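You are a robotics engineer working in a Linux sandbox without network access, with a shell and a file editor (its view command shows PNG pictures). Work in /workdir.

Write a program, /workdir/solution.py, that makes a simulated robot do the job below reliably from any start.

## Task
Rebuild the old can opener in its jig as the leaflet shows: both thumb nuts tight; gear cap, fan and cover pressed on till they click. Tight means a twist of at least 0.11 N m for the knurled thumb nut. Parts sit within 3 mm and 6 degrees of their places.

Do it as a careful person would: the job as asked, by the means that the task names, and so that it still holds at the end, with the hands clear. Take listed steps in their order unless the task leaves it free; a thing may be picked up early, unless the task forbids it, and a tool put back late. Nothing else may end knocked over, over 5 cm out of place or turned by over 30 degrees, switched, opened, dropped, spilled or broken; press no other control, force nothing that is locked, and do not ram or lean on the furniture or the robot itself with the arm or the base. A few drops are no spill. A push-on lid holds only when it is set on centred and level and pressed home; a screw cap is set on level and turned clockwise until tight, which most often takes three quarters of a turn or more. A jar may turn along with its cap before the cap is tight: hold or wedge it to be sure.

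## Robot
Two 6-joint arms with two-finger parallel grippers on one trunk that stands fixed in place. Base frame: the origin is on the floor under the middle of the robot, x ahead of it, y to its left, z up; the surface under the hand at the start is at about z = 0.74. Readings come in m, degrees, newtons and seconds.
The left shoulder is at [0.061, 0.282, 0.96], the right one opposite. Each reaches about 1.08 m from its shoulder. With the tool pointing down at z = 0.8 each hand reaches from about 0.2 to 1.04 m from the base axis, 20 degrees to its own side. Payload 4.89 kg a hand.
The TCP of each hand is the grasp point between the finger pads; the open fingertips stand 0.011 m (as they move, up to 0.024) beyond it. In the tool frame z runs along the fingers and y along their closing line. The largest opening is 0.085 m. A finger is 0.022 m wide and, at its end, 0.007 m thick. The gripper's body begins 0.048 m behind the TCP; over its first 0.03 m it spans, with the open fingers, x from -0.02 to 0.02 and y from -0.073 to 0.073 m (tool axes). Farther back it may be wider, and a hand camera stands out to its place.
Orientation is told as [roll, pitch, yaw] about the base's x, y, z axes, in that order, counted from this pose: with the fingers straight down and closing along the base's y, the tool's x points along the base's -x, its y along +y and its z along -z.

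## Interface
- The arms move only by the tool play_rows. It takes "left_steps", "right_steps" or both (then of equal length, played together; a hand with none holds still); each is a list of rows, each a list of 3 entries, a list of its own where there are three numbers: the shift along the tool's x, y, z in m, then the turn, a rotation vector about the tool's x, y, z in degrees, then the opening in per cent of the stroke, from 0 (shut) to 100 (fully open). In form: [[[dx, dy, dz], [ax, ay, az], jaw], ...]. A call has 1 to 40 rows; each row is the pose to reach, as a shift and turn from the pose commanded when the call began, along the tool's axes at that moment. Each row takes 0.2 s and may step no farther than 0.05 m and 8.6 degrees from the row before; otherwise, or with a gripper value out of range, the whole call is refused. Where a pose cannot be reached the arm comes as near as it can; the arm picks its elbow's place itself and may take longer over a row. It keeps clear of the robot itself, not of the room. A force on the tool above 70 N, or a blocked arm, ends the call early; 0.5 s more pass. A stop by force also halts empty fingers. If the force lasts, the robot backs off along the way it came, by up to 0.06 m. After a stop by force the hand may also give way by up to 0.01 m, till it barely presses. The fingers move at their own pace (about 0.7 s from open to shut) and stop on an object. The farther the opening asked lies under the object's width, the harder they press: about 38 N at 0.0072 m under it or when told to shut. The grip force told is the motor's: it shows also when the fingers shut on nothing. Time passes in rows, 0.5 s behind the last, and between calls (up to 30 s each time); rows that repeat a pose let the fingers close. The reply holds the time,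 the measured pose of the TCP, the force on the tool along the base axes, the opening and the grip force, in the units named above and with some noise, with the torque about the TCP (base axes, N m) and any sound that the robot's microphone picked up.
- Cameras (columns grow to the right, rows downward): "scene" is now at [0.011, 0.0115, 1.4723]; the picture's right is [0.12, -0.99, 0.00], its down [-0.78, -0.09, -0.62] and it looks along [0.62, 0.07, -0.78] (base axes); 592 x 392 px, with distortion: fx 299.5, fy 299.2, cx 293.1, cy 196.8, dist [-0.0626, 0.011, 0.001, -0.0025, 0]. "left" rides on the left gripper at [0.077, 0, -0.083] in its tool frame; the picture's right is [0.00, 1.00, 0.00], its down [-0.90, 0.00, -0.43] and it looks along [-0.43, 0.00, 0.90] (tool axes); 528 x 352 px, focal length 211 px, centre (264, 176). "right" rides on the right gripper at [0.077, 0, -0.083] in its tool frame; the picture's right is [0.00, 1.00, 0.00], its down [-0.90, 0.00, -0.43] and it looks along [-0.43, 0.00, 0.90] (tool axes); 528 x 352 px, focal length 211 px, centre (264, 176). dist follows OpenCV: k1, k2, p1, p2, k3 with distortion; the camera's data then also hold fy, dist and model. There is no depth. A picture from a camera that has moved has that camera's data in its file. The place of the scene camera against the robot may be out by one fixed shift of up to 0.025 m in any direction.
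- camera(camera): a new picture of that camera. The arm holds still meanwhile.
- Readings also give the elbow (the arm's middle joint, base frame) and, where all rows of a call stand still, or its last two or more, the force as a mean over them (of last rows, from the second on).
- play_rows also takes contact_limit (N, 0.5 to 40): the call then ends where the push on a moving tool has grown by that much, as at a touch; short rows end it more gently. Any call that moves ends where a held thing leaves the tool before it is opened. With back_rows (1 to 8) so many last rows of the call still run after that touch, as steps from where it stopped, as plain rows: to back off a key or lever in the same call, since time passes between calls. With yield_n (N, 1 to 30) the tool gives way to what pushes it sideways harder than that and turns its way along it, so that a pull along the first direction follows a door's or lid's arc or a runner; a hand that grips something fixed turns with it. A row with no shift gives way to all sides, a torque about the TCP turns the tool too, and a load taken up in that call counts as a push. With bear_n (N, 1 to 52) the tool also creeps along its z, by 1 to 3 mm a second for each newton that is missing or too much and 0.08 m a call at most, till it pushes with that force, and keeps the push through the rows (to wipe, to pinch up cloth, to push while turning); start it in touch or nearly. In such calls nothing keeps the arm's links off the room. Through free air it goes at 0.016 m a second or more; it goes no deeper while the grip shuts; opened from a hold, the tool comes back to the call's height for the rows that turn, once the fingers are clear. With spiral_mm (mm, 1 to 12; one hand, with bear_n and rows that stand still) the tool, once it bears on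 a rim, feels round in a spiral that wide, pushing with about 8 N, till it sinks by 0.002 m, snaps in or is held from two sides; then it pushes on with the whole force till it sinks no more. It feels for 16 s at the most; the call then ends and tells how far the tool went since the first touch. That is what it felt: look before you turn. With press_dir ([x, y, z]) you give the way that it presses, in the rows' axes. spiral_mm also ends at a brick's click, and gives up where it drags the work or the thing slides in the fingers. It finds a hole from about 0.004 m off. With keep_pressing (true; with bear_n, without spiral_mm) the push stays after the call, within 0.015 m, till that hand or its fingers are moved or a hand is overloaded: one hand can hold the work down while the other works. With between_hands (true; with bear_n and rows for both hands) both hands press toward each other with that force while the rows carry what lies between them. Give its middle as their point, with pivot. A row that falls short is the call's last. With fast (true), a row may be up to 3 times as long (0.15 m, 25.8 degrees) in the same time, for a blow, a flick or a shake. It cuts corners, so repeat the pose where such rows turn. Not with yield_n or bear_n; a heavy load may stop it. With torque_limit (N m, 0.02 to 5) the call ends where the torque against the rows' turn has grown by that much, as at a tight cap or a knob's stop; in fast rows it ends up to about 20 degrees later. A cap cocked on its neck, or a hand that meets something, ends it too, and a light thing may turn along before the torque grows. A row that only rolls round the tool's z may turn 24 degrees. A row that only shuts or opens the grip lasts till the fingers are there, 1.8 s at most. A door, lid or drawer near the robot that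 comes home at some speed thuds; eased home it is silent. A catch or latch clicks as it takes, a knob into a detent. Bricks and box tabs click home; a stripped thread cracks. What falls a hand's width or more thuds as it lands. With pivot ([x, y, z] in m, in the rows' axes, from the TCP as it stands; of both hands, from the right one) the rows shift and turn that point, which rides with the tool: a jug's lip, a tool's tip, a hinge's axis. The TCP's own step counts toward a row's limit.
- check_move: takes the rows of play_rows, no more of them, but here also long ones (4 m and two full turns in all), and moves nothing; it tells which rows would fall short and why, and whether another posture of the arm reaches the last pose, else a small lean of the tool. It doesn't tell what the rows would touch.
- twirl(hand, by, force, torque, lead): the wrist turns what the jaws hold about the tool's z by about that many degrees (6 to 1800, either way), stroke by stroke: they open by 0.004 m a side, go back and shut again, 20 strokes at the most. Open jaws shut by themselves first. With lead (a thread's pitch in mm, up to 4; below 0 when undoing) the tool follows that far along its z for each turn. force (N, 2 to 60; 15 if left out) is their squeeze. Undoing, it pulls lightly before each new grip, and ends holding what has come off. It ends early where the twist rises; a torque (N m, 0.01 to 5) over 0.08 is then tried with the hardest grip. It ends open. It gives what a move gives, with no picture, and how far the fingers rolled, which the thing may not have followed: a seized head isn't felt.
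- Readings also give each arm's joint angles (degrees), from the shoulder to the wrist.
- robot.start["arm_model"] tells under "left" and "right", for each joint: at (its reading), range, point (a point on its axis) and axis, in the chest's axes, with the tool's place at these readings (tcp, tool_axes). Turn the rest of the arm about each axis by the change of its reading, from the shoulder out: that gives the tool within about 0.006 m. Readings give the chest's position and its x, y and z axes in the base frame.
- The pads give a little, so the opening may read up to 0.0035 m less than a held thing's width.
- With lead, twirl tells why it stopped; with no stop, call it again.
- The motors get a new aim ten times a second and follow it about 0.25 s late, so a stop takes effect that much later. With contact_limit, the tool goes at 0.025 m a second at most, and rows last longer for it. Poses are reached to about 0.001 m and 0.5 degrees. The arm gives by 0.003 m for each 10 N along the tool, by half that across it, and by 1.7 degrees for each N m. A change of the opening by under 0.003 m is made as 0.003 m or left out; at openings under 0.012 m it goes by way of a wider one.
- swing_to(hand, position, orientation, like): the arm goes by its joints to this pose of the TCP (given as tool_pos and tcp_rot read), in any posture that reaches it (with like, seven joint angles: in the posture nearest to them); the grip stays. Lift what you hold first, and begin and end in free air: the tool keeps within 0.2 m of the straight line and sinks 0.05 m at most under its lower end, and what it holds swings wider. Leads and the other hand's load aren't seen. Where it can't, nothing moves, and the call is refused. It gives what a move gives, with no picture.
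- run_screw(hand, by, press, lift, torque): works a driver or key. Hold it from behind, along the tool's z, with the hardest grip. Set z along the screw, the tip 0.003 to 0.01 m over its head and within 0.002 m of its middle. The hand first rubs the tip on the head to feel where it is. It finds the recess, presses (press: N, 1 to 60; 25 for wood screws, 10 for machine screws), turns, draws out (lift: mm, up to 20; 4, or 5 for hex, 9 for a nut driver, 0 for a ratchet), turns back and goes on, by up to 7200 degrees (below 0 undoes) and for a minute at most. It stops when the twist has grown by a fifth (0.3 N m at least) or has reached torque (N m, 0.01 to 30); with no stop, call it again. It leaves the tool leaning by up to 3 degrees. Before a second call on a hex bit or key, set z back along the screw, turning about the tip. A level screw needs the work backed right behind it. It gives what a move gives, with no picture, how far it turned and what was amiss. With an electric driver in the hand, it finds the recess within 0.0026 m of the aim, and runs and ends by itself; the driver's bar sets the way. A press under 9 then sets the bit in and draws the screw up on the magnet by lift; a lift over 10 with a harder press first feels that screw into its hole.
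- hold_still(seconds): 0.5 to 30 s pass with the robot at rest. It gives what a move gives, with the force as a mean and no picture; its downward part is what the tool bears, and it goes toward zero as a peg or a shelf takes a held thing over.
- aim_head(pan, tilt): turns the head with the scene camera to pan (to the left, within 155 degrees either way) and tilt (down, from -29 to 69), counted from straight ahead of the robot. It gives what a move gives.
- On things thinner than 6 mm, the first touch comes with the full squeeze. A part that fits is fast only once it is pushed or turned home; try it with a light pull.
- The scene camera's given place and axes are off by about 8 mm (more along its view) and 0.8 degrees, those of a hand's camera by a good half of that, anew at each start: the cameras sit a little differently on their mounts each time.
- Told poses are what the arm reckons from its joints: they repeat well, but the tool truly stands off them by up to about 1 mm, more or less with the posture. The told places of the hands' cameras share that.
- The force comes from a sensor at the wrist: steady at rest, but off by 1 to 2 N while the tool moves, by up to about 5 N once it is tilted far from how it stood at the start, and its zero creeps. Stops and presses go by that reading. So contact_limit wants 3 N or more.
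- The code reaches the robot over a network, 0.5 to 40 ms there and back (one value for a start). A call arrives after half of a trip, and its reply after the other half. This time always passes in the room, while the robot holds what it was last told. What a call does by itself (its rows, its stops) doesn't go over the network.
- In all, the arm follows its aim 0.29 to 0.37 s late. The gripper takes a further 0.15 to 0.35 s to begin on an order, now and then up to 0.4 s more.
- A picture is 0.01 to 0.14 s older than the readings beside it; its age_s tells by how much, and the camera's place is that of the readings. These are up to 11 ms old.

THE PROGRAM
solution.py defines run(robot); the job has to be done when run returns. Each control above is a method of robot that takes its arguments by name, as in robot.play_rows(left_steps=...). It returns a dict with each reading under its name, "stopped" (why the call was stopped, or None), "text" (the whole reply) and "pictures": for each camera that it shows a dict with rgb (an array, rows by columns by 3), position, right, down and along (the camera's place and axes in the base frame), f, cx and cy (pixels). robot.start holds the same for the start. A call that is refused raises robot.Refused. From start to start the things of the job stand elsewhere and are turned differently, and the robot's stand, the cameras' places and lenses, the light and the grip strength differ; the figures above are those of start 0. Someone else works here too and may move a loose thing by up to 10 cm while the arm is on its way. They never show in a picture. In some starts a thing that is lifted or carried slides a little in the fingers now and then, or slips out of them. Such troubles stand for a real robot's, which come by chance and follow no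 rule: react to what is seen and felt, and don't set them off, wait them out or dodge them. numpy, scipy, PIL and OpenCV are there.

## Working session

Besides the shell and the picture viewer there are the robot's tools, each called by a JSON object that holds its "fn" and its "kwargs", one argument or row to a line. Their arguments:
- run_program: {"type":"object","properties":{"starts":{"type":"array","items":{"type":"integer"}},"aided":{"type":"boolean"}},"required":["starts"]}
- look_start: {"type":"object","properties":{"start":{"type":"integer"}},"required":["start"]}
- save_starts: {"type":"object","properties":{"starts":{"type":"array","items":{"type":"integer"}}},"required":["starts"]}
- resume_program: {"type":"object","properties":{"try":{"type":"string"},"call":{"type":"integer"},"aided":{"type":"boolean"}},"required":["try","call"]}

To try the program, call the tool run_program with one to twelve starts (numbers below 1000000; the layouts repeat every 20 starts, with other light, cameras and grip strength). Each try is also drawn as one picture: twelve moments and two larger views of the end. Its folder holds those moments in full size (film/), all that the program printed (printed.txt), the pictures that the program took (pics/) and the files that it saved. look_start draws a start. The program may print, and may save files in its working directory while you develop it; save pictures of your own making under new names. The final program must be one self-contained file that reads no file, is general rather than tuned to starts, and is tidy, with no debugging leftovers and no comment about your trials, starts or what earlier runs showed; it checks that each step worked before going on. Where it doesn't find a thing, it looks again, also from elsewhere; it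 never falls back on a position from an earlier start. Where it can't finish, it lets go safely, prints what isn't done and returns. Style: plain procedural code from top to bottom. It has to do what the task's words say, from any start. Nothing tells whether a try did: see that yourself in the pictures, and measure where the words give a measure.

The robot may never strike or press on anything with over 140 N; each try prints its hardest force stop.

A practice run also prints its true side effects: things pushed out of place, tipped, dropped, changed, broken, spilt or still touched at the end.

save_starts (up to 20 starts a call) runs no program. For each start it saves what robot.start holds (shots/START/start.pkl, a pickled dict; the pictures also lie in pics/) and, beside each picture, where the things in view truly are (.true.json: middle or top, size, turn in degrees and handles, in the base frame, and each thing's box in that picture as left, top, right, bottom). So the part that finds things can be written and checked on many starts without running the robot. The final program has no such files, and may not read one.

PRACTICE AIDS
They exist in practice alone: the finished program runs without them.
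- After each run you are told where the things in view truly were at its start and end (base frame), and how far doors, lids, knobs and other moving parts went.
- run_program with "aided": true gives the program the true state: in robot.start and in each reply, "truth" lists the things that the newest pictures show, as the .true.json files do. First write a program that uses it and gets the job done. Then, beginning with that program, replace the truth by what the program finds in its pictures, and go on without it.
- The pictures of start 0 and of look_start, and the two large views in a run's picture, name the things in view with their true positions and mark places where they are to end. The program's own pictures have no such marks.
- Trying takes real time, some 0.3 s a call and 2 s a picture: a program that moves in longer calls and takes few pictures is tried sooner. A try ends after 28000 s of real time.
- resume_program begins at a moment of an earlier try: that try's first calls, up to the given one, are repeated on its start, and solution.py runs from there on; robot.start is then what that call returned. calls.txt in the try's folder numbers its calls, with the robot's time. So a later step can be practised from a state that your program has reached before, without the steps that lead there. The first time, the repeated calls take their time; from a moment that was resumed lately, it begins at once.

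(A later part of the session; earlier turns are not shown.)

```bash
cd /workdir && cat src/80_fit.py src/90_run.py
```

```text
# ---------------------------------------------------------------- fitting the parts

def above_rest(hand, task):
    """How far the held part is above the height at which it should come to rest."""
    return (hand["pose"] @ hand["load"]["held"])[2, 3] - TABLE - task["rest"]


def insert(bench, hand, task):
    """Lowers the held part onto or into its place, till it is felt to rest there."""
    load = hand["load"]

    def over(height):
        return seat_of(bench, task, height) @ inv(load["held"])

    slack = min(4.0, (task["entry"] - task["rest"]) / 3)
    hover = task["entry"] + (85 if task["kind"] == "cover" else 25)
    travel(bench, hand, over(hover))
    for attempt in range(3):
        view = look(hand)
        check_hold(hand, dict(view, screens=[work(bench)]), attempt > 0)
        if task["kind"] != "cover":
            measure_housing(bench, dict(view, screens=[dict(T=view["tool"] @ load["held"], model=load["model"])]))
        hand["clicked"] = False
        go(hand, over(hover), over(task["entry"] + 3), pace=5, contact_limit=8)
        settle(hand, over(task["entry"] + 3))
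        for push in range(4 if attempt else 2):
            if push == 2:
                play(hand, [np.eye(4)] * 3, bear_n=8, spiral_mm=3)
            if above_rest(hand, task) > slack or push < 2:
                sink(hand, above_rest(hand, task) + 3)
            if above_rest(hand, task) < slack or hand["clicked"]:
                return
        go(hand, raised(hand["pose"], hover - task["rest"] - above_rest(hand, task)), pace=5)
    raise Trouble(f"the {task['kind']} does not go in")


def press(hand):
    """Pushes the held part straight down, harder and harder; True if it clicks and stays so as the fingers open."""
    start, width = hand["pose"][:3, 3], hand["load"]["width"]
    for _ in range(3):
        for force in (10, 16, 23, 31, 40, 50):
            if not hand["clicked"]:
                drift = np.append((hand["pose"][:3, 3] - start)[:2], 0)
                play(hand, [shifted(-drift @ hand["pose"][:3, :3])] * 6, bear_n=force)
        if not hand["clicked"]:
            break
        set_jaw(hand, width + 4)
        if hand["clicked"]:
            hand["load"] = None
            break
        set_jaw(hand, width - 10)
    return hand["clicked"]


def screw(bench, hand, task):
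    """Runs a nut down in short strokes that stay clear of the rotor's shaft, and tightens it with the hardest grip."""
    def roll(start, end):
        count = max(1, math.ceil(abs(end - start) / 23))
        return [shifted([0, 0, 0], [0, 0, start + (end - start) * min(k, count) / count]) for k in range(1, count + 2)]

    def regrip(jaw, then=0.0):
        back = yaw_of(inv(bench["housing"]) @ hand["pose"]) - STROKE_TURN / 2
        rows = [np.eye(4)] + roll(0, back)
        onward = rows[-1:] + roll(back, back + then)
        play(hand, rows + onward, [23.0] * len(rows) + [jaw] * len(onward))

    if above_rest(hand, task) < -1.5:
        hand["load"]["held"] = flipped("nut", hand["load"]["held"])
        raise Trouble("the nut does not take hold of the thread this way up")
    let_go(hand, 23)
    go(hand, raised(hand["pose"], 14), pace=7)
    measure_housing(bench, look(hand))
    grip = seat_of(bench, task, task["rest"]) @ tool(0, 0, tip_depth(20))
    go(hand, raised(grip, 10), grip, pace=5)
    settle(hand, grip)
    idle = [hand["twist"]]
    for turn in range(STROKE_TURN, 2 * THREAD_TURN, STROKE_TURN):
        regrip(13.5, STROKE_TURN)
        idle.append(hand["twist"])
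        if turn < THREAD_TURN and idle[-1] - np.median(idle) < 0.06:
            continue
        # The pads slip from knurl to knurl, so the twist rises and falls: its peak counts.
        regrip(0.0)
        twists = [0.0]
        while max(twists) < 1.5 * TIGHT and len(twists) < 17 and (len(twists) < 7 or max(twists) > 0.05):
            play(hand, roll(0, 6))
            twists.append(hand["twist"] - np.median(idle))
        if max(twists) >= 1.5 * TIGHT or sorted(twists)[-2] > 1.2 * TIGHT:
            print(f"The nut has taken a twist of {max(twists):.2f} N m.")
            set_jaw(hand, 23)
            return True
    set_jaw(hand, 23)
    return False


def is_home(bench, hand, task):
    """Lifts the hand away and looks, from three sides if need be, whether the part sits in its place."""
    kind, seat = task["kind"], seat_of(bench, task)
    go(hand, *rise(bench, hand))
    hand["jaw"] = STROKE
    for yaw in (yaw_of(hand["pose"]), 65, -65):
        over = aloft(bench, hand, tool(*seat[:2, 3], seat[2, 3] + 110, yaw) @ shifted([-20, 0, 0]))
        go(hand, aloft(bench, hand, tool(*over[:3, 3], (yaw + yaw_of(hand["pose"])) / 2)), over)
        view = look(hand)
        if kind != "cover":
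            measure_housing(dict(bench, done=bench["done"] + [task]), view)
        view["screens"] = [work(bench)]
        T, score = seek([view], PARTS[kind]["model"], [seat_of(bench, task)], lattice(3, 0.5), 2.0)
        if score > 0.4 and colour_share([view], kind, T) > PARTS[kind]["share"]:
            return True
    return False


def stands_home(bench, thing, task):
    """Whether a part that was looked for has turned up in its own place."""
    off = inv(seat_of(bench, task)) @ thing["T"]
    square = PARTS[task["kind"]]["round"] or abs(wrap(yaw_of(off), 360 if task["kind"] == "stator" else 180)) < 4
    return square and off[2, 2] > 0.99 and np.linalg.norm(off[:3, 3]) < 3


def take_out(bench, kind):
    """Takes hold of a part that was already in, so that its step is to be done again; the hand that holds it."""
    task = next(task for task in bench["done"] if task["kind"] == kind)
    thing = new_thing(kind, seat_of(bench, task))
    free_hands(bench)
    bench["done"].remove(task)
    bench["things"].append(thing)
    return pick(bench, thing, loose=False)


def do_step(bench, task):
    """Takes one part from wherever it is toward its place; the step counts as done once the part is seen there."""
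    kind = task["kind"]
    free_hands(bench)
    thing = first_of(bench, kind)
    if not thing["sure"] and not search(bench, thing):
        take_turn(bench, bench["hands"][0])
        if not is_home(bench, bench["hands"][0], task):
            raise Defeat(f"the {kind} is not to be found")
        thing["T"] = seat_of(bench, task)
    if not ((thing.get("finished") or not task["finish"]) and stands_home(bench, thing, task)):
        hand = pick(bench, thing)
        if thing["T"][2, 2] < 0.9999 or abs(slant_of(hand["load"]["held"])) > 1:
            return
        insert(bench, hand, task)
        if task["finish"] == "screw" and not screw(bench, hand, task):
            raise Defeat("the nut does not get tight")
        if task["finish"] == "press" and not press(hand):
            if kind == "cap" and "shaft" in bench["searched"]:
                # Only the shaft's head holds the cap, and a shaft that has fallen may have gone in the other way up.
                take_out(bench, "gear")
                load = take_out(bench, "shaft")["load"]
                load["held"] = flipped("shaft", load["held"])
            raise Trouble(f"the {kind} does not click")
        if hand["load"]:
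            let_go(hand, hand["load"]["width"] + 4)
        thing = dict(new_thing(kind, seat_of(bench, task), False), finished=True)
        bench["things"].append(thing)
        seen = is_home(bench, hand, task)
        thing["finished"] = hand["clicked"] or task["finish"] != "press"
        if not (seen and thing["finished"]):
            raise Trouble(f"the {kind} has not stayed in its place")
    forget(bench, thing)
    bench["done"].append(task)
    print(f"The {kind} {'has clicked home' if task['finish'] == 'press' else 'is in its place'}.")


# ---------------------------------------------------------------- the job

def steps_left(bench):
    return [task for task in STEPS if task not in bench["done"]]


def rebuild(bench):
    """Looks the bench over and works through the steps, each from wherever its part is if something goes wrong."""
    for hand in bench["hands"]:
        get_bearings(bench, hand)
    take_stock(bench, [view for hand in bench["hands"] for view in hand["first_views"]])
    for thing in bench["things"]:
        if not thing["sure"] and "slot" not in thing:
            search(bench, thing)
            fill_holder(bench)
    tries = []
    while steps_left(bench):
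        task = steps_left(bench)[0]
        tries.append(task)
        if tries.count(task) > 16:
            raise Defeat(f"the {task['kind']} cannot be brought home")
        try:
            do_step(bench, task)
        except Trouble as trouble:
            print(f"Trying again, as {trouble}.")


def run(robot):
    scene = robot.start["pictures"]["scene"]
    bench = dict(hands=[new_hand(robot, "right"), new_hand(robot, "left")], things=[], done=[], searched=set(),
                 housing=guess_housing(make_view(scene, camera_pose(scene))))
    try:
        rebuild(bench)
    except (Trouble, Defeat) as reason:
        print(f"Stopping, as {reason}.")
    for _ in range(3):
        try:
            free_hands(bench)
            for hand in bench["hands"]:
                park(bench, hand)
            break
        except Trouble as trouble:
            print(f"While clearing the hands, {trouble}.")
    left = [task["kind"] for task in steps_left(bench)]
    print("Not done: " + ", ".join(left) + "." if left else "The can opener is rebuilt.")
```

```bash
cd /workdir && cat src/10_head.py src/20_shapes.py src/30_geom.py src/40_arm.py
```

```text
"""Rebuilds the old can opener in its jig, in the order of the leaflet.

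Lengths are in millimetres and angles in degrees. A pose is a 4 x 4 matrix. Every part is described as a few
cylinders and boxes; these shapes serve to find it in the pictures, to measure it and to keep clear of it.
The housing's frame lies on the table under the rotor's boss, with x away from the robot and y to the left.
"""
import itertools
import math
import re

import cv2
import numpy as np
from scipy.ndimage import gaussian_filter, maximum_filter
from scipy.spatial.transform import Rotation

TABLE = 740.0
STROKE = 85.0
CLEARANCE = 125.0
TIGHT = 0.11
THREAD_TURN = 2200
STROKE_TURN = 110
DOWN = np.diag([-1.0, 1.0, -1.0, 1.0])


class Trouble(Exception):
    """A step did not go as planned and can be begun again."""


class Defeat(Exception):
    """The job cannot be finished."""


# ---------------------------------------------------------------- the kit and the bench

def cyl(r, z0, z1, x=0.0, y=0.0, bore=0.0):
    return dict(round=True, x=x, y=y, a=r, b=r, z0=z0, z1=z1, hole=bore)


def box(a, b, z0, z1, x=0.0, y=0.0, wall=0.0):
    """A box of half sizes a and b; with a wall it is an open frame."""
    return dict(round=False, x=x, y=y, a=a, b=b, z0=z0, z1=z1, hole=wall)


def part(model, colour, mark, size, width, low, aside=0.0, bellies=(), share=0.14, two_ended=False):
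    """A kind of part, with its foot at the origin.

    It shows a patch of that colour and size around the point mark, which fills at least that share of its outline.
    The fingers close on it along its y, across that width, with their tips low above its foot and aside from its
    middle. If it has fallen over they take it by one of its bellies, each given as a height and a width. The ends
    of a two-ended part look alike.
    """
    length = max(max(2 * s["a"], 2 * s["b"], s["z1"]) for s in model)
    return dict(model=model, colour=colour, mark=np.array(mark, float), size=size, width=width, low=low, aside=aside,
                bellies=bellies or [(low + 4, width)], share=share, two_ended=two_ended, round=model[0]["round"],
                length=length)


def step(kind, x, y, entry, seat, rest=None, yaw=0, finish=None):
    """Where a part goes, with the heights of its foot as it meets its place, when home and where the hand leaves it."""
    return dict(kind=kind, x=x, y=y, yaw=yaw, entry=entry, seat=seat, rest=rest or seat, finish=finish)


PARTS = {
    "cover": part([box(117, 56, 0, 78), box(38, 13.1, 92, 94.3)]
                  + [box(1.65, 31.7, 78, 78, x=side * x) for side in (-1, 1) for x in range(60, 101, 10)],
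                  "cream", (0, 0, 78), 100, width=26, low=80),
    "holder": part([box(75.5, 20, 0, 20), cyl(4.3, 20, 20, x=48), cyl(3.9, 20, 47.7, x=-52), cyl(2.85, 20, 49.6, x=-4)],
                   "wood", (0, 0, 20), 50, width=40, low=2),
    "stator": part([box(21.7, 38, 0, 20, x=2.2), box(13.2, 34, 0, 20, x=37.1), box(15, 19, 0, 29.5, x=38),
                    cyl(14, 20, 20), cyl(3, 20, 20, y=30), cyl(3, 20, 20, y=-30)],
                   "copper", (38, 0, 29), 16, width=76, low=3, aside=8, bellies=[(10, 76)], share=0.03),
    "gear": part([cyl(31.7, 0, 8.4, bore=4), cyl(7.5, 8.4, 17.8, bore=4)],
                 "white", (0, 0, 9), 30, width=15.5, low=9.7, bellies=[(4.2, 62)]),
    "idler": part([cyl(27.4, 12, 17.2), cyl(7.1, 17.2, 26, bore=3.1), cyl(7.5, 0, 12, bore=3.1)],
                  "red", (0, 0, 17), 27, width=14.5, low=18.3, bellies=[(14.6, 54), (4, 15)]),
    "weight": part([box(10, 38, 0, 32)], "grey", (0, 0, 28), 26, width=76, low=20, bellies=[(16, 76)],
                   two_ended=True),
    "bridge": part([box(9, 38, 0, 8), cyl(4.5, 8, 8), cyl(3.05, 8, 8, y=30), cyl(3.05, 8, 8, y=-30)],
                   "white", (0, 0, 8), 26, width=76, low=1.5, two_ended=True),
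    "fan": part([cyl(18.85, 0, 1.6), cyl(7, 11, 12)], "blue", (0, 0, 7), 18, width=38, low=1.5),
    "rotor": part([cyl(12.9, 38.8, 57), cyl(4, 57, 84), cyl(6.7, 18.6, 38.8), cyl(4, 0, 18.6)],
                  "white", (0, 0, 55), 13, width=8, low=60, bellies=[(48, 26), (70, 8), (82, 8), (26, 13.4), (5, 8)]),
    "switch": part([box(5, 14, 0, 20), box(2, 3, 20, 23)], "black", (0, 0, 16), 11, width=28, low=12, aside=7),
    "bush": part([cyl(9, 7.3, 15, bore=4.3), cyl(5.8, 0, 7.3, bore=4.3)], "bronze", (0, 0, 13), 9, width=18, low=8.5),
    "nut": part([cyl(8.7, 0, 10, bore=2.9)], "brass", (0, 0, 8), 9, width=18, low=3, bellies=[(5, 18)],
                two_ended=True),
    "spacer": part([cyl(6, 0, 20, bore=2.8)], "brass", (0, 0, 16), 7, width=12, low=11, two_ended=True),
    "cap": part([cyl(7.8, 0, 9.7), cyl(3.9, 0, 0)], "black", (0, 0, 8), 8, width=16, low=2),
    "shaft": part([cyl(3.9, 0, 43.7)], "steel", (0, 0, 25), 8, width=8, low=24, bellies=[(28, 8), (42, 8), (2, 8)],
                  two_ended=True),
    "pin": part([cyl(2.85, 0, 45.6)], "black", (0, 0, 25), 8, width=6, low=24, bellies=[(28, 6), (44, 6), (2, 6)],
                share=0.03, two_ended=True)}
SLENDER = ("shaft", "pin", "rotor")

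# The tilts at which a part comes to rest, where these are not simply on its foot, its side or its head.
TILTS = {"cover": [0], "holder": [0], "stator": [0, 55, -90, 165], "gear": [0, 90, 159, 180],
         "idler": [0, 31, 90, 157, 180], "bush": [0, 66, 90, 180], "rotor": [0, 77, 90, 105]}

STEPS = [
    step("bush", 0, 72, 24.2, 17), step("bush", 0, 0, 24.2, 17),
    step("shaft", 0, 72, 32, 16), step("pin", 0, 33, 31.7, 16),
    step("gear", 0, 72, 61, 32),
    step("cap", 0, 72, 61, 54, 55.3, finish="press"), step("idler", 0, 33, 63, 31.7),
    step("rotor", 0, 0, 32, 16),
    step("spacer", 30, 0, 96, 34, 44), step("spacer", -30, 0, 96, 34, 44),
    step("stator", 0, 0, 100, 54, yaw=-90),
    step("bridge", 0, 0, 100, 74, yaw=-90),
    step("nut", 30, 0, 96, 82, 86, finish="screw"), step("nut", -30, 0, 96, 82, 86, finish="screw"),
    step("fan", 0, 0, 101, 91, 94, finish="press"),
    step("switch", 0, -70, 24.7, 16, yaw=-90), step("weight", 0, -96.8, 26.8, 16, yaw=-90),
    step("cover", 0, 0, 37, 30, 31.5, yaw=-90, finish="press")]

# Against the green mat, as logarithms: red over green, blue over green and brightness; then how far each may be off.
COLOURS = {
    "cream": (0.11, 0.07, 0.40, 0.06, 0.08, 0.20), "white": (0.10, 0.17, 0.45, 0.07, 0.07, 0.20),
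    "steel": (0.10, 0.17, 0.10, 0.07, 0.07, 0.45), "grey": (0.09, 0.20, -0.15, 0.07, 0.07, 0.25),
    "black": (0.10, 0.17, -0.75, 0.08, 0.09, 0.35), "wood": (0.45, -0.03, -0.35, 0.13, 0.10, 0.35),
    "red": (0.90, 0.00, -0.25, 0.20, 0.15, 0.40), "blue": (-0.30, 0.45, -0.05, 0.20, 0.20, 0.50),
    "copper": (0.55, -0.45, -0.10, 0.18, 0.30, 0.45), "bronze": (0.42, -0.35, -0.15, 0.15, 0.20, 0.50),
    "brass": (0.22, -0.50, -0.10, 0.12, 0.28, 0.50)}

STUDS = [cyl(2.5, 35, 95.7, x=30), cyl(2.5, 35, 95.7, x=-30)]
FITTINGS = STUDS + [
    cyl(10.75, 17, 24.2, y=72, bore=6.2), cyl(10.75, 17, 24.2, bore=6.2), cyl(6.8, 17, 31.7, y=33, bore=3.15),
    cyl(6.5, 17, 35, x=30), cyl(6.5, 17, 35, x=-30), box(15.9, 2.95, 17, 54.9, y=-39),
    box(17.65, 8.75, 17, 24.7, y=-70, wall=3.1), box(41.7, 13.65, 17, 26.8, y=-96.8, wall=3)]
HOUSING = FITTINGS + [box(49.5, 111.45, 36.8, 36.8), box(55.9, 118.3, 30, 30)]

# What the arms keep clear of, in the housing's frame.
JIG = [box(71, 138, 0, 14), box(56, 118, 0, 17), box(45, 7, 0, 60, y=127), box(94, 12, 0, 6)] + [
    s for side in (-1, 1) for s in (box(3.5, 118, 0, 37, x=side * 53), box(56, 3.5, 0, 37, y=side * 115),
                                    box(7, 92, 0, 28, x=side * 63), box(30, 8, 0, 28, y=side * 127))]
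LEAFLET = [box(120, 205, 0, 1.2 * z + 15, x=336 + 0.51 * z, y=-162) for z in (0, 15, 33, 54, 80, 111, 148, 192, 225)]
TAP_KIT = [cyl(19, 0, 27, x=90, y=-461), cyl(18, 0, 20, x=-58, y=-494), cyl(18, 0, 20, x=10, y=-493),
           box(190, 200, 0, 45, x=85, y=-713), box(190, 200, 0, 120, x=85, y=-780)]
WALLS = [box(900, 50, 0, 900, y=640), box(50, 900, 0, 900, x=490)]


# ---------------------------------------------------------------- geometry

def pose(x=0.0, y=0.0, z=0.0, yaw=0.0):
    return shifted([x, y, z], [0, 0, yaw])


def shifted(shift, turn=(0, 0, 0)):
    T = np.eye(4)
    T[:3, :3] = Rotation.from_rotvec(turn, degrees=True).as_matrix()
    T[:3, 3] = shift
    return T


def inv(T):
    return np.linalg.inv(T)


def apply(T, points):
    return np.asarray(points, float) @ T[:3, :3].T + T[:3, 3]


def yaw_of(T):
    return math.degrees(math.atan2(-T[0, 1], T[1, 1]))


def lean_of(T):
    """How far a tool is turned about its closing line from straight down; positive lifts its camera."""
    return math.degrees(math.atan2(T[2, 0], -T[2, 2]))


def tool(x, y, z, yaw=0.0, lean=0.0):
    return pose(x, y, z, yaw) @ DOWN @ shifted([0, 0, 0], [0, lean, 0])


def raised(T, by):
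    return shifted([0, 0, by]) @ T


def about(point, turn):
    """A turn, given as a rotation vector, about a point."""
    return shifted(point, turn) @ shifted(-point)


def turned(T, yaws):
    """Pose T, turned about the upright through its origin by each of the angles."""
    return [about(T[:3, 3], [0, 0, yaw]) @ T for yaw in yaws]


def backed(T, by):
    """The tool's pose T, drawn back as nearly upward as the faces of its fingers allow."""
    return shifted(by * ([0, 0, 1] - T[2, 1] * T[:3, 1])) @ T


def apart(A, B):
    return float(np.linalg.norm(A[:3, 3] - B[:3, 3]))


def summit(points):
    """The middle of the highest points."""
    return points[points[:, 2] > points[:, 2].max() - 0.6].mean(0)


def turn_of(T):
    return Rotation.from_matrix(T[:3, :3]).as_rotvec(degrees=True)


def wrap(angle, period=360.0):
    return (angle + period / 2) % period - period / 2


def tip_depth(width):
    """How far the fingertips stand beyond the TCP; they swing on an arc as they shut."""
    return math.sqrt(57.5 ** 2 - (width / 2 - 5.65) ** 2) - 33.0


def spread(half, step):
    n = int(np.clip(2 * half / step, 2, 30))
    return ((np.arange(n) + 0.5) / n * 2 - 1) * half


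def edge_points(model, eye, step=2.0):
    """Points on the edges of a model as seen from eye, and the edges' directions there."""
    points, ways = [], []

    def add(x, y, z, way):
        p = np.stack(np.broadcast_arrays(x + s["x"], y + s["y"], z), -1)
        points.append(p)
        ways.append(np.broadcast_to(way, p.shape))

    for s in model:
        solid = bool(s["z1"] > s["z0"])
        z = (s["z0"] + s["z1"]) / 2 + spread((s["z1"] - s["z0"]) / 2, step)
        rims = [(0.0, s["z1"])] + [(0.0, s["z0"])] * solid
        if s["round"]:
            for inset, height in rims + [(s["a"] - s["hole"], height) for _, height in rims if s["hole"]]:
                r = s["a"] - inset
                t = np.linspace(0, 2 * np.pi, 4 * int(np.clip(1.6 * r / step, 4, 15)), endpoint=False)
                add(r * np.cos(t), r * np.sin(t), height, np.c_[-np.sin(t), np.cos(t), 0 * t])
            dx, dy = eye[0] - s["x"], eye[1] - s["y"]
            for side in (-1, 1) * solid:
                t = math.atan2(dy, dx) + side * math.acos(s["a"] / max(s["a"], math.hypot(dx, dy)))
                add(s["a"] * math.cos(t), s["a"] * math.sin(t), z, [0, 0, 1.0])
        else:
            for inset, height in rims + [(s["hole"], s["z1"])] * bool(s["hole"]):
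                a, b = s["a"] - inset, s["b"] - inset
                for side in (-1, 1):
                    add(spread(0.92 * a, step), side * b, height, [1.0, 0, 0])
                    add(side * a, spread(0.92 * b, step), height, [0, 1.0, 0])
            for i, j in [(-1, -1), (-1, 1), (1, -1), (1, 1)] * solid:
                add(i * s["a"], j * s["b"], z, [0, 0, 1.0])
    return np.vstack(points), np.vstack(ways)


def hull(model):
    """Points all over a model's edges."""
    return edge_points(model, (0, 0, 0), 6.0)[0]


def hidden(model, points, eye, skin=0.12):
    """Which of the points the model hides from eye."""
    points, d = points.T.copy(), (eye - points).T.copy()
    d[abs(d) < 1e-9] = 1e-9
    out = np.zeros(points.shape[1], bool)
    for s in model:
        if s["z1"] <= s["z0"]:
            continue
        q = points - [[s["x"]], [s["y"]], [(s["z0"] + s["z1"]) / 2]]
        half = np.array([[s["a"]], [s["b"]], [(s["z1"] - s["z0"]) / 2]]) - skin
        middle, span = -q / d, abs(half / d)
        t0, t1 = (middle - span).max(0, initial=0), (middle + span).min(0, initial=1)
        if s["round"]:
            a, b = (d[:2] ** 2).sum(0), (d[:2] * q[:2]).sum(0)
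            root = np.sqrt(np.maximum(b * b - a * ((q[:2] ** 2).sum(0) - half[0] ** 2), 0))
            t0, t1 = np.maximum(t0, (-b - root) / a), np.minimum(t1, (-b + root) / a)
        hit = t1 > t0
        if s["hole"] and not s["round"]:
            inner = half[:2] - s["hole"] + 2 * skin
            hit &= ~np.all([(abs(q + d * t)[:2] < inner).all(0) for t in (t0, t1)], 0)
        out |= hit
    return out


# ---------------------------------------------------------------- moving

def note(hand, reply):
    """Keeps the readings of a reply."""
    name = hand["name"]
    T = np.eye(4)
    T[:3, :3] = Rotation.from_euler("xyz", reply[name + "_tcp_rot"], degrees=True).as_matrix()
    T[:3, 3] = np.array(reply[name + "_tool_pos"]) * 1000
    hand.update(pose=T @ DOWN, width=reply[name + "_width"] * 1000, twist=reply[name + "_moment"][2],
                stopped=reply["stopped"] or "")
    # A catch snaps as it takes and pops as it comes undone.
    for sound in re.findall("snap|pop", str(reply.get("heard"))):
        hand["clicked"] = sound == "snap"


def new_hand(robot, name):
    start = robot.start
    shoulder = (np.array(start["chest position"]) + start["arm_model"][name]["point"][0]) * 1000
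    hand = dict(robot=robot, name=name, side=1 if name == "left" else -1, shoulder=shoulder, jaw=STROKE, load=None,
                clicked=False, mat=None, first_views=None)
    note(hand, start)
    hand["mount"] = inv(hand["pose"]) @ camera_pose(start["pictures"][name])
    return hand


def has_lost(hand):
    return hand["load"] and ("left the tool" in hand["stopped"] or hand["width"] < hand["load"]["width"] - 5)


def play(hand, rows, jaws=None, **options):
    """Plays poses that are given in the tool's present frame."""
    jaws = jaws or [hand["jaw"]] * len(rows)
    steps = [[(T[:3, 3] / 1000).tolist(), turn_of(T).tolist(), jaw / STROKE * 100] for T, jaw in zip(rows, jaws)]
    try:
        note(hand, hand["robot"].play_rows(**{hand["name"] + "_steps": steps}, **options))
    except hand["robot"].Refused as refusal:
        raise Trouble(f"a move was refused: {refusal}") from refusal
    hand["jaw"] = jaws[-1]
    if has_lost(hand):
        raise Trouble(f"the {hand['load']['kind']} slipped out of the fingers")


def line(A, B, pace, turn_pace=8.0):
    """Even steps from pose A to pose B."""
    turn = turn_of(inv(A) @ B)
    n = max(1, math.ceil(apart(A, B) / pace), math.ceil(np.linalg.norm(turn) / turn_pace))
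    rows = [A @ shifted([0, 0, 0], turn * k / n) for k in range(1, n + 1)]
    for k, T in enumerate(rows, 1):
        T[:3, 3] += (B[:3, 3] - A[:3, 3]) * k / n
    return rows


def go(hand, *targets, pace=45.0, **options):
    """Goes straight through the target poses and rests at the last."""
    rows = [hand["pose"]]
    for target in targets:
        rows += line(rows[-1], target, pace)
    start, rows = rows[0], rows[1:] + rows[-1:] * 2
    for k in range(0, len(rows), 40):
        play(hand, [inv(start) @ T for T in rows[k:k + 40]], **options)
        if hand["stopped"] and "contact_limit" in options:
            return
        if hand["stopped"]:
            raise Trouble(f"the {hand['name']} arm was {hand['stopped']}")
        start = rows[min(k + 39, len(rows) - 1)]


def settle(hand, target):
    """Takes out what is left between the tool and the target; the arm only moves by whole millimetres."""
    for _ in range(3):
        miss = target[:3, 3] - hand["pose"][:3, 3]
        if abs(miss[:2]).max() < 0.55 and abs(turn_of(inv(hand["pose"]) @ target)).max() < 0.35:
            return
        go(hand, shifted(np.round(miss) - miss) @ target)


def sink(hand, depth):
    """Lowers the tool by up to depth, slowly at both ends, till it touches something."""
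    depths = [0.0]
    while depths[-1] < depth and len(depths) < 40:
        depths.append(min(depth, depths[-1] + (4.0 if 7 < depths[-1] < depth - 11 else 1.2)))
    play(hand, [shifted(-hand["pose"][2, :3] * d) for d in depths[1:] + depths[-1:]], contact_limit=4)


def set_jaw(hand, width):
    hand["jaw"] = float(np.clip(width, 0, STROKE))
    play(hand, [np.eye(4)] * 2)


def hand_points(hand):
    """Points on the gripper and on what it holds, in the tool frame."""
    points, load = gripper_points(min(hand["jaw"], hand["width"])), hand["load"]
    return np.vstack([points, apply(load["held"], hull(load["model"]))]) if load else points


def aloft(bench, hand, T):
    """The pose over T at which the hand passes above all things, drawn toward the jig as far as the arm needs."""
    # A tall part that has fallen may lie on top of the work.
    headroom = 60 * any("fallen" in thing and thing["kind"] in ("cover", "stator") for thing in bench["things"])
    T = raised(T, max(0.0, TABLE + CLEARANCE + headroom - apply(T, hand_points(hand))[:, 2].min()))
    inward = np.append(bench["housing"][:2, 3] - T[:2, 3], 0)
    poses = [shifted(inward * k) @ T for k in np.linspace(0, 1, 50)]
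    return poses[np.argmax(arm_fits(hand, poses, [dict(T=bench["housing"], model=WALLS)]))]


def rise(bench, hand):
    """The way straight up from where the hand is, slow at first."""
    top = aloft(bench, hand, hand["pose"])
    return [raised(hand["pose"], by) for by in (3, 8, 15, 25, 40) if hand["pose"][2, 3] + by < top[2, 3]] + [top, top]


def travel(bench, hand, target):
    """Goes up, across and down to the target. It turns on the way across, away from the leaflet."""
    way, top = rise(bench, hand), aloft(bench, hand, target)
    A, B = (shifted([min(0.0, bench["housing"][0, 3] + 130 - T[0, 3]), 0, 0]) @ T for T in (way[-1], top))
    middle = tool(*(A[:3, 3] + B[:3, 3]) / 2, (yaw_of(A) + yaw_of(B)) / 2, (lean_of(A) + lean_of(B)) / 2)
    go(hand, *way, A, aloft(bench, hand, middle), B, top, *[target] * int(target[2, 3] < top[2, 3]))


def park(bench, hand):
    target = tool(480, bench["housing"][1, 3] + 330 * hand["side"], TABLE + 280)
    if apart(hand["pose"], target) > 20:
        travel(bench, hand, target)


def take_turn(bench, hand):
    """Gets the other hand out of the way."""
    for other in bench["hands"]:
        if other is not hand:
            park(bench, other)
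```

```bash
cd /workdir && cat src/50_eye.py src/55_cal.py; cat t40.py; cat brief.sh; cat edit.py; ls; ls runs 2>/dev/null | tail -30
```

```text
# ---------------------------------------------------------------- pictures

def camera_pose(picture):
    T = np.eye(4)
    T[:3, :3] = Rotation.from_matrix(np.stack([picture[k] for k in ("right", "down", "along")], 1)).as_matrix()
    T[:3, 3] = np.array(picture["position"]) * 1000
    return T


def make_view(picture, T, tool_pose=None, width=STROKE):
    """A picture with its camera's pose T, and for each pixel the way and the sharpness of the edge through it."""
    image = cv2.GaussianBlur(picture["rgb"].astype(np.float32), (0, 0), 0.6)
    soft = cv2.GaussianBlur(np.sqrt(image), (0, 0), 0.8)
    gx, gy = (cv2.Sobel(soft, cv2.CV_32F, k, 1 - k, scale=0.125) for k in (1, 0))
    edges = np.stack([(gx * gx).sum(2), 2 * (gx * gy).sum(2), (gy * gy).sum(2)], -1)
    return dict(T=T, tool=tool_pose, width=width, image=image, edges=edges / (edges[..., :1] + edges[..., 2:] + 0.04),
                f=np.array([picture["f"], picture.get("fy", picture["f"])]), dist=picture.get("dist"),
                centre=np.array([picture["cx"], picture["cy"]]) - 0.5, screens=[])


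def look(hand):
    picture = hand["robot"].camera(camera=hand["name"])["pictures"][hand["name"]]
    return dict(make_view(picture, hand["pose"] @ hand["mount"], hand["pose"], hand["width"]), mat=hand["mat"])


def pixels(view, points):
    """Where points of the base frame lie in a picture."""
    p = apply(inv(view["T"]), points)
    q = p[..., :2] / np.maximum(p[..., 2:], 1.0)
    if view["dist"] is not None:
        k1, k2, p1, p2, _ = view["dist"]
        r2 = (q ** 2).sum(-1, keepdims=True)
        q = q * (1 + k1 * r2 + k2 * r2 ** 2 + 2 * (q @ [p2, p1])[..., None]) + r2 * [p2, p1]
    return q * view["f"] + view["centre"]


def in_sight(view, points, margin=1.0):
    """Which points lie inside the picture and are not behind the gripper or one of the view's screens."""
    uv = pixels(view, points)
    seen = (uv > 2).all(1) & (uv < np.array(view["image"].shape[1::-1]) - 3).all(1)
    tip, inner = tip_depth(view["width"]), view["width"] / 2
    gripper = [box(20, 120, -130, -45)] + [s for side in (-1, 1) for s in (
        box(11, 7, -30, tip, y=side * (inner + 7)), box(20, 30, -50, tip - 38, y=side * (0.9 * inner + 31)),
        box(12, 10, -50, tip - 22, y=side * (inner + 12)))]
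    for thing in [dict(T=view["tool"], model=gripper)] + view["screens"]:
        back = inv(thing["T"])
        seen[seen] = ~hidden(thing["model"], apply(back, points[seen]), apply(back, view["T"][:3, 3]), -margin)
    return seen


def sample(image, uv):
    flat = uv.reshape(-1, 2).astype(np.float32)
    grid = np.resize(flat, (len(flat) // 1000 + 1, 1000, 2)) if len(flat) else np.zeros((1, 1000, 2), np.float32)
    out = cv2.remap(image, grid[..., 0], grid[..., 1], cv2.INTER_CUBIC, borderMode=cv2.BORDER_REPLICATE)
    return out.reshape(-1, *image.shape[2:])[:len(flat)].reshape(*uv.shape[:-1], *image.shape[2:])


def visible_edges(view, model, T, step=2.0):
    """The model's edge points in sight, with their pixels and the edges' normals in the picture."""
    eye = apply(inv(T), view["T"][:3, 3])
    points, ways = edge_points(model, eye, step)
    world = apply(T, points)
    uv = pixels(view, world)
    along = pixels(view, apply(T, points + 0.1 * ways)) - uv
    length = np.linalg.norm(along, axis=1)
    keep = in_sight(view, world) & ~hidden(model, points, eye)
    keep &= length * np.linalg.norm(eye - points, axis=1) > 0.02 * view["f"][0]
    return points[keep], uv[keep], along[keep, ::-1] * [-1, 1] / length[keep, None]


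def match_edges(view, model, T, reach):
    """For each edge point, the picture's edge within reach pixels across it, and a weight for its contrast."""
    points, uv, normal = visible_edges(view, model, T)
    s = np.arange(-reach - 1, reach + 1.01, 0.25)
    across = uv[:, None] + normal[:, None] * s[:, None]
    profile = sum(sample(view["image"], across + k * normal[:, None, ::-1] * [1, -1]) for k in (-1, 0, 1)) / 3
    slope, s = np.linalg.norm(profile[:, 4:] - profile[:, :-4], axis=2), s[3:-3]
    left, middle, right = slope[:, :-2], slope[:, 1:-1], slope[:, 2:]
    merit = np.sqrt(middle) * (middle >= left) * (middle > right) * np.exp(-0.5 * (s / (0.6 * reach)) ** 2)
    best = np.arange(len(uv)), merit.argmax(1)
    a, b, c = left[best], middle[best], right[best]
    offset = s[best[1]] + 0.25 * np.clip((a - c) / (2 * (a - 2 * b + c) - 1e-9), -0.5, 0.5)
    full = np.clip(profile.mean((1, 2)) / 5, 12, 25)
    return points, uv + normal * offset[:, None], normal, np.clip((b - 5) / full, 0, 1) * (merit[best] > 0)


def misfit(view, T, matches):
    points, found, normal, _ = matches
    return ((pixels(view, apply(T, points)) - found) * normal).sum(1)


def closeness(views, model, T):
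    """For each of the model's edge points in sight, from 0 to 1, how truly it lies on an edge of the picture."""
    matches = [match_edges(view, model, T, 1.5) for view in views]
    return np.concatenate([np.sqrt(m[3]) * np.exp(-misfit(view, T, m) ** 2) for view, m in zip(views, matches)])


def fit(views, model, T, free, reaches=(3, 2, 1.5, 1.2), frame=None):
    """Moves pose T till the model's edges lie on those of the pictures.

    free tells by how much each of the three shifts and turns may be off, where 0 holds it fixed. They are taken along
    the base's axes through T's origin, or in the given frame.
    """
    frame = shifted(T[:3, 3]) if frame is None else frame
    free, local = np.array(free, float), inv(frame) @ T
    axes = np.diag(free)[free > 0]
    x = np.zeros(len(axes))

    def at(x):
        return frame @ shifted(*np.split(x @ axes, 2)) @ local

    for reach in reaches:
        matches = [match_edges(view, model, at(x), reach) for view in views]
        contrast = np.concatenate([m[3] for m in matches])

        def errors(x):
            return np.concatenate([misfit(view, at(x), m) for view, m in zip(views, matches)])

        for _ in range(3):
            r = errors(x)
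            J = np.stack([errors(x + 1e-3 * e) - r for e in np.eye(len(x))], 1) * 1e3
            w = contrast / (1 + (r / (0.35 * reach)) ** 2)
            x = x - np.linalg.solve(J.T @ (J * w[:, None]) + np.eye(len(x)), J.T @ (w * r) + x)
    return at(x)


def lattice(span, pitch, rises=(0.0,)):
    """Level shifts of up to span, on one or more heights."""
    steps = np.arange(-span, span + 0.01, pitch)
    return np.stack(np.meshgrid(steps, steps, rises), -1).reshape(-1, 3)


def seek(views, model, poses, shifts=np.zeros((1, 3)), step=3.0, doubt=5):
    """Of the poses and their shifts, the one at which the model's edges best meet the pictures', and its score.

    doubt counts as so many edge points that meet nothing, which lowers the score of a pose that is mostly hidden.
    """
    best, best_score = poses[0], 0.0
    for T in poses:
        scores, count = np.zeros(len(shifts)), 0
        for view in views:
            points, _, n = visible_edges(view, model, T, step)
            (fx, fy), (cx, cy), (rows, columns, _) = view["f"], view["centre"] + 0.5, view["edges"].shape
            lens = np.array([[fx, 0, cx], [0, fy, cy], [0, 0, 1]]) @ view["T"][:3, :3].T
            fixed, moved = np.float32(lens @ (apply(T, points) - view["T"][:3, 3]).T), np.float32(lens @ shifts.T)
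            x, y, z = fixed[:, None] + moved[..., None]
            u, v = (np.clip(k / z, 0, size - 1).astype(np.int32) for k, size in ((x, columns), (y, rows)))
            met = view["edges"].reshape(-1, 3).take(v * columns + u, 0).reshape(len(shifts), -1)
            scores += met @ np.float32(np.c_[n[:, 0] ** 2 - 0.3, n.prod(1), n[:, 1] ** 2 - 0.3] / 0.7).ravel()
            count += len(points)
        scores /= count + doubt
        if scores.max() > best_score:
            best, best_score = shifted(shifts[scores.argmax()]) @ T, scores.max()
    return best, best_score


def calibrate(hand, views, housing):
    """Finds how the hand's camera truly sits, and the housing's pose, from several pictures of the housing."""
    scale = np.array([4, 4, 4, 0.5, 0.5, 0.5, 10, 10, 3.0])
    x = np.zeros(9)

    def at(x):
        v = x * scale
        for view in views:
            view["T"] = view["tool"] @ hand["mount"] @ shifted(v[:3], v[3:6])
        return housing @ pose(v[6], v[7], 0, v[8])

    def errors(x):
        T = at(x)
        return np.concatenate([misfit(view, T, m) for view, m in zip(views, matches)])

    for span, reach in ((12, 1.5), (3, 1.5), (0, 1.5), (0, 1.2)):
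        T = at(x)
        matches = []
        for view in views:
            own = T
            if span:
                ray = (view["T"][:3, 3] - T[:3, 3]) / (view["T"][2, 3] - T[2, 3])
                poses = [shifted(ray * dz) @ T for dz in np.linspace(-1.25, 1.25, 11) * span]
                own = seek([view], HOUSING, poses, lattice(span, span / 8), 5)[0]
                own = fit([view], HOUSING, own, (2, 2, 2, 1, 1, 1), (2.5, 2, 1.5))
            matches.append(match_edges(view, HOUSING, own, reach))
        contrast = np.concatenate([m[3] for m in matches])
        for k in range(4):
            r = errors(x)
            J = np.stack([errors(x + 1e-3 * e) - r for e in np.eye(9)], 1) * 1e3
            w = contrast / (1 + (r / (0.35 * reach + span / (k + 1) ** 2)) ** 2)
            x = x - np.linalg.solve(J.T @ (J * w[:, None]) + np.eye(9), J.T @ (w * r) + x)
    found, residual = at(x), float(np.median(abs(errors(x)[contrast > 0.3])))
    hand["mount"] = inv(views[0]["tool"]) @ views[0]["T"]
    return found, residual


from rs import *
hands=state('030_start73',476)['hands']
want={(a.split(':')[0],int(a.split(':')[1])) for a in sys.argv[1:]}
for d,n,r,t,W in cases(sorted({w[0] for w in want})):
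    if (d,n) not in want: continue
    b,V=setup(r,W); b['hands']=hands; t0=time.time(); th=resting(b,V,r['kind'],r['spot']); t1=time.time()
    s='%s:%d %s %s %.0fs'%(d[4:],n,r['kind'],judge(r['kind'],th,t,r['spot']),t1-t0)
    if th:
        m,h,o,g=choose_grasp(b,th); s+=' merit %.2f grasp %.0f'%(th['merit'],m)
        if g: s+=' %s open %.0f yaw %.0f lean %.0f slant %.0f at %s %.1fs'%(h['name'],o,yaw_of(g[0]),lean_of(g[0]),slant_of(g[1]),apply(inv(g[1]),[0,0,tip_depth(g[2])]).round(),time.time()-t1)
    print(s.replace('np.float64',''),flush=True)
# brief.sh run from to width
awk -v a=$2 -v b=$3 '{n=substr($1,2)+0} n>=a && n<=b' runs/$1/out.txt | grep -v "PRINT\|search True\|is_home True" | sed 's/cpu[0-9]*$//; s/  */ /g; s/\[ /[/g; s/\.0\([],]\)/\1/g; s/\. / /g; s/ held \[[^]]*\]//; s/\(\.[0-9]\)[0-9]\([] ]\)/\1\2/g' | cut -c1-${4:-170}
def sub(f,a,b):
    f='/workdir/src/'+f; s=open(f).read(); assert s.count(a)==1,(f,a,s.count(a)); open(f,'w').write(s.replace(a,b))
def func(f,name,new):
    import re
    f='/workdir/src/'+f; s=open(f).read(); m=re.search(r'^def %s\(.*?(?=^def |^# ---|\Z)'%name,s,re.S|re.M); assert m,name
    open(f,'w').write(s[:m.start()]+(new.strip('\n')+'\n\n\n' if new else '')+s[m.end():])
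A.pkl
__pycache__
a1
a2
audit.py
ba0.py
brief.sh
cal0.npy
cals.pkl
cals_told.pkl
cals_tool.pkl
core.py
core_old.py
dev
dev_old
dl.py
e1.py
e2.py
edit.py
eng.py
finds.pkl
fitb.py
fitbase.py
fitparts.py
geo.py
holds.pkl
lib0.py
mk.py
mkthings.py
o1
o15a
o15b
o18a
o18a1
o18a2
o18a3
o18b
o18c
o18d
o18e
o2
oa
ob
p.out
pics
rs.py
runs
shots
show.sh
solution.py
src
src_ctx4
src_ctx5
src_ctx6a
src_ctx7a
src_old
start0
t1.py
t10.py
t11.py
t12.py
t13.py
t14.py
t15.py
t16.py
t17.py
t18.py
t19.py
t2.py
t20.py
t21.py
t22.py
t23.py
t24.py
t25.py
t26.py
t27.py
t28.py
t29.py
t3.py
t30.py
t31.py
t32.py
t33.py
t34.py
t35.py
t36.py
t37.py
t38.py
t39.py
t4.py
t40.py
t41.py
t42.py
t5.py
t6.py
t7.py
t8.py
t9.py
tcal.py
things.pkl
v
023_start11
023_start7
023_start9
024_start12
024_start14
024_start15
024_start9
025_start40
025_start43
025_start45
025_start46
026_start40
027_start40
028_start40
029_start41
029_start46
029_start48
029_start56
030_start62
030_start73
030_start77
030_start78
031_start46
031_start82
031_start97
031_start99
032_start101
032_start104
032_start110
032_start115
```

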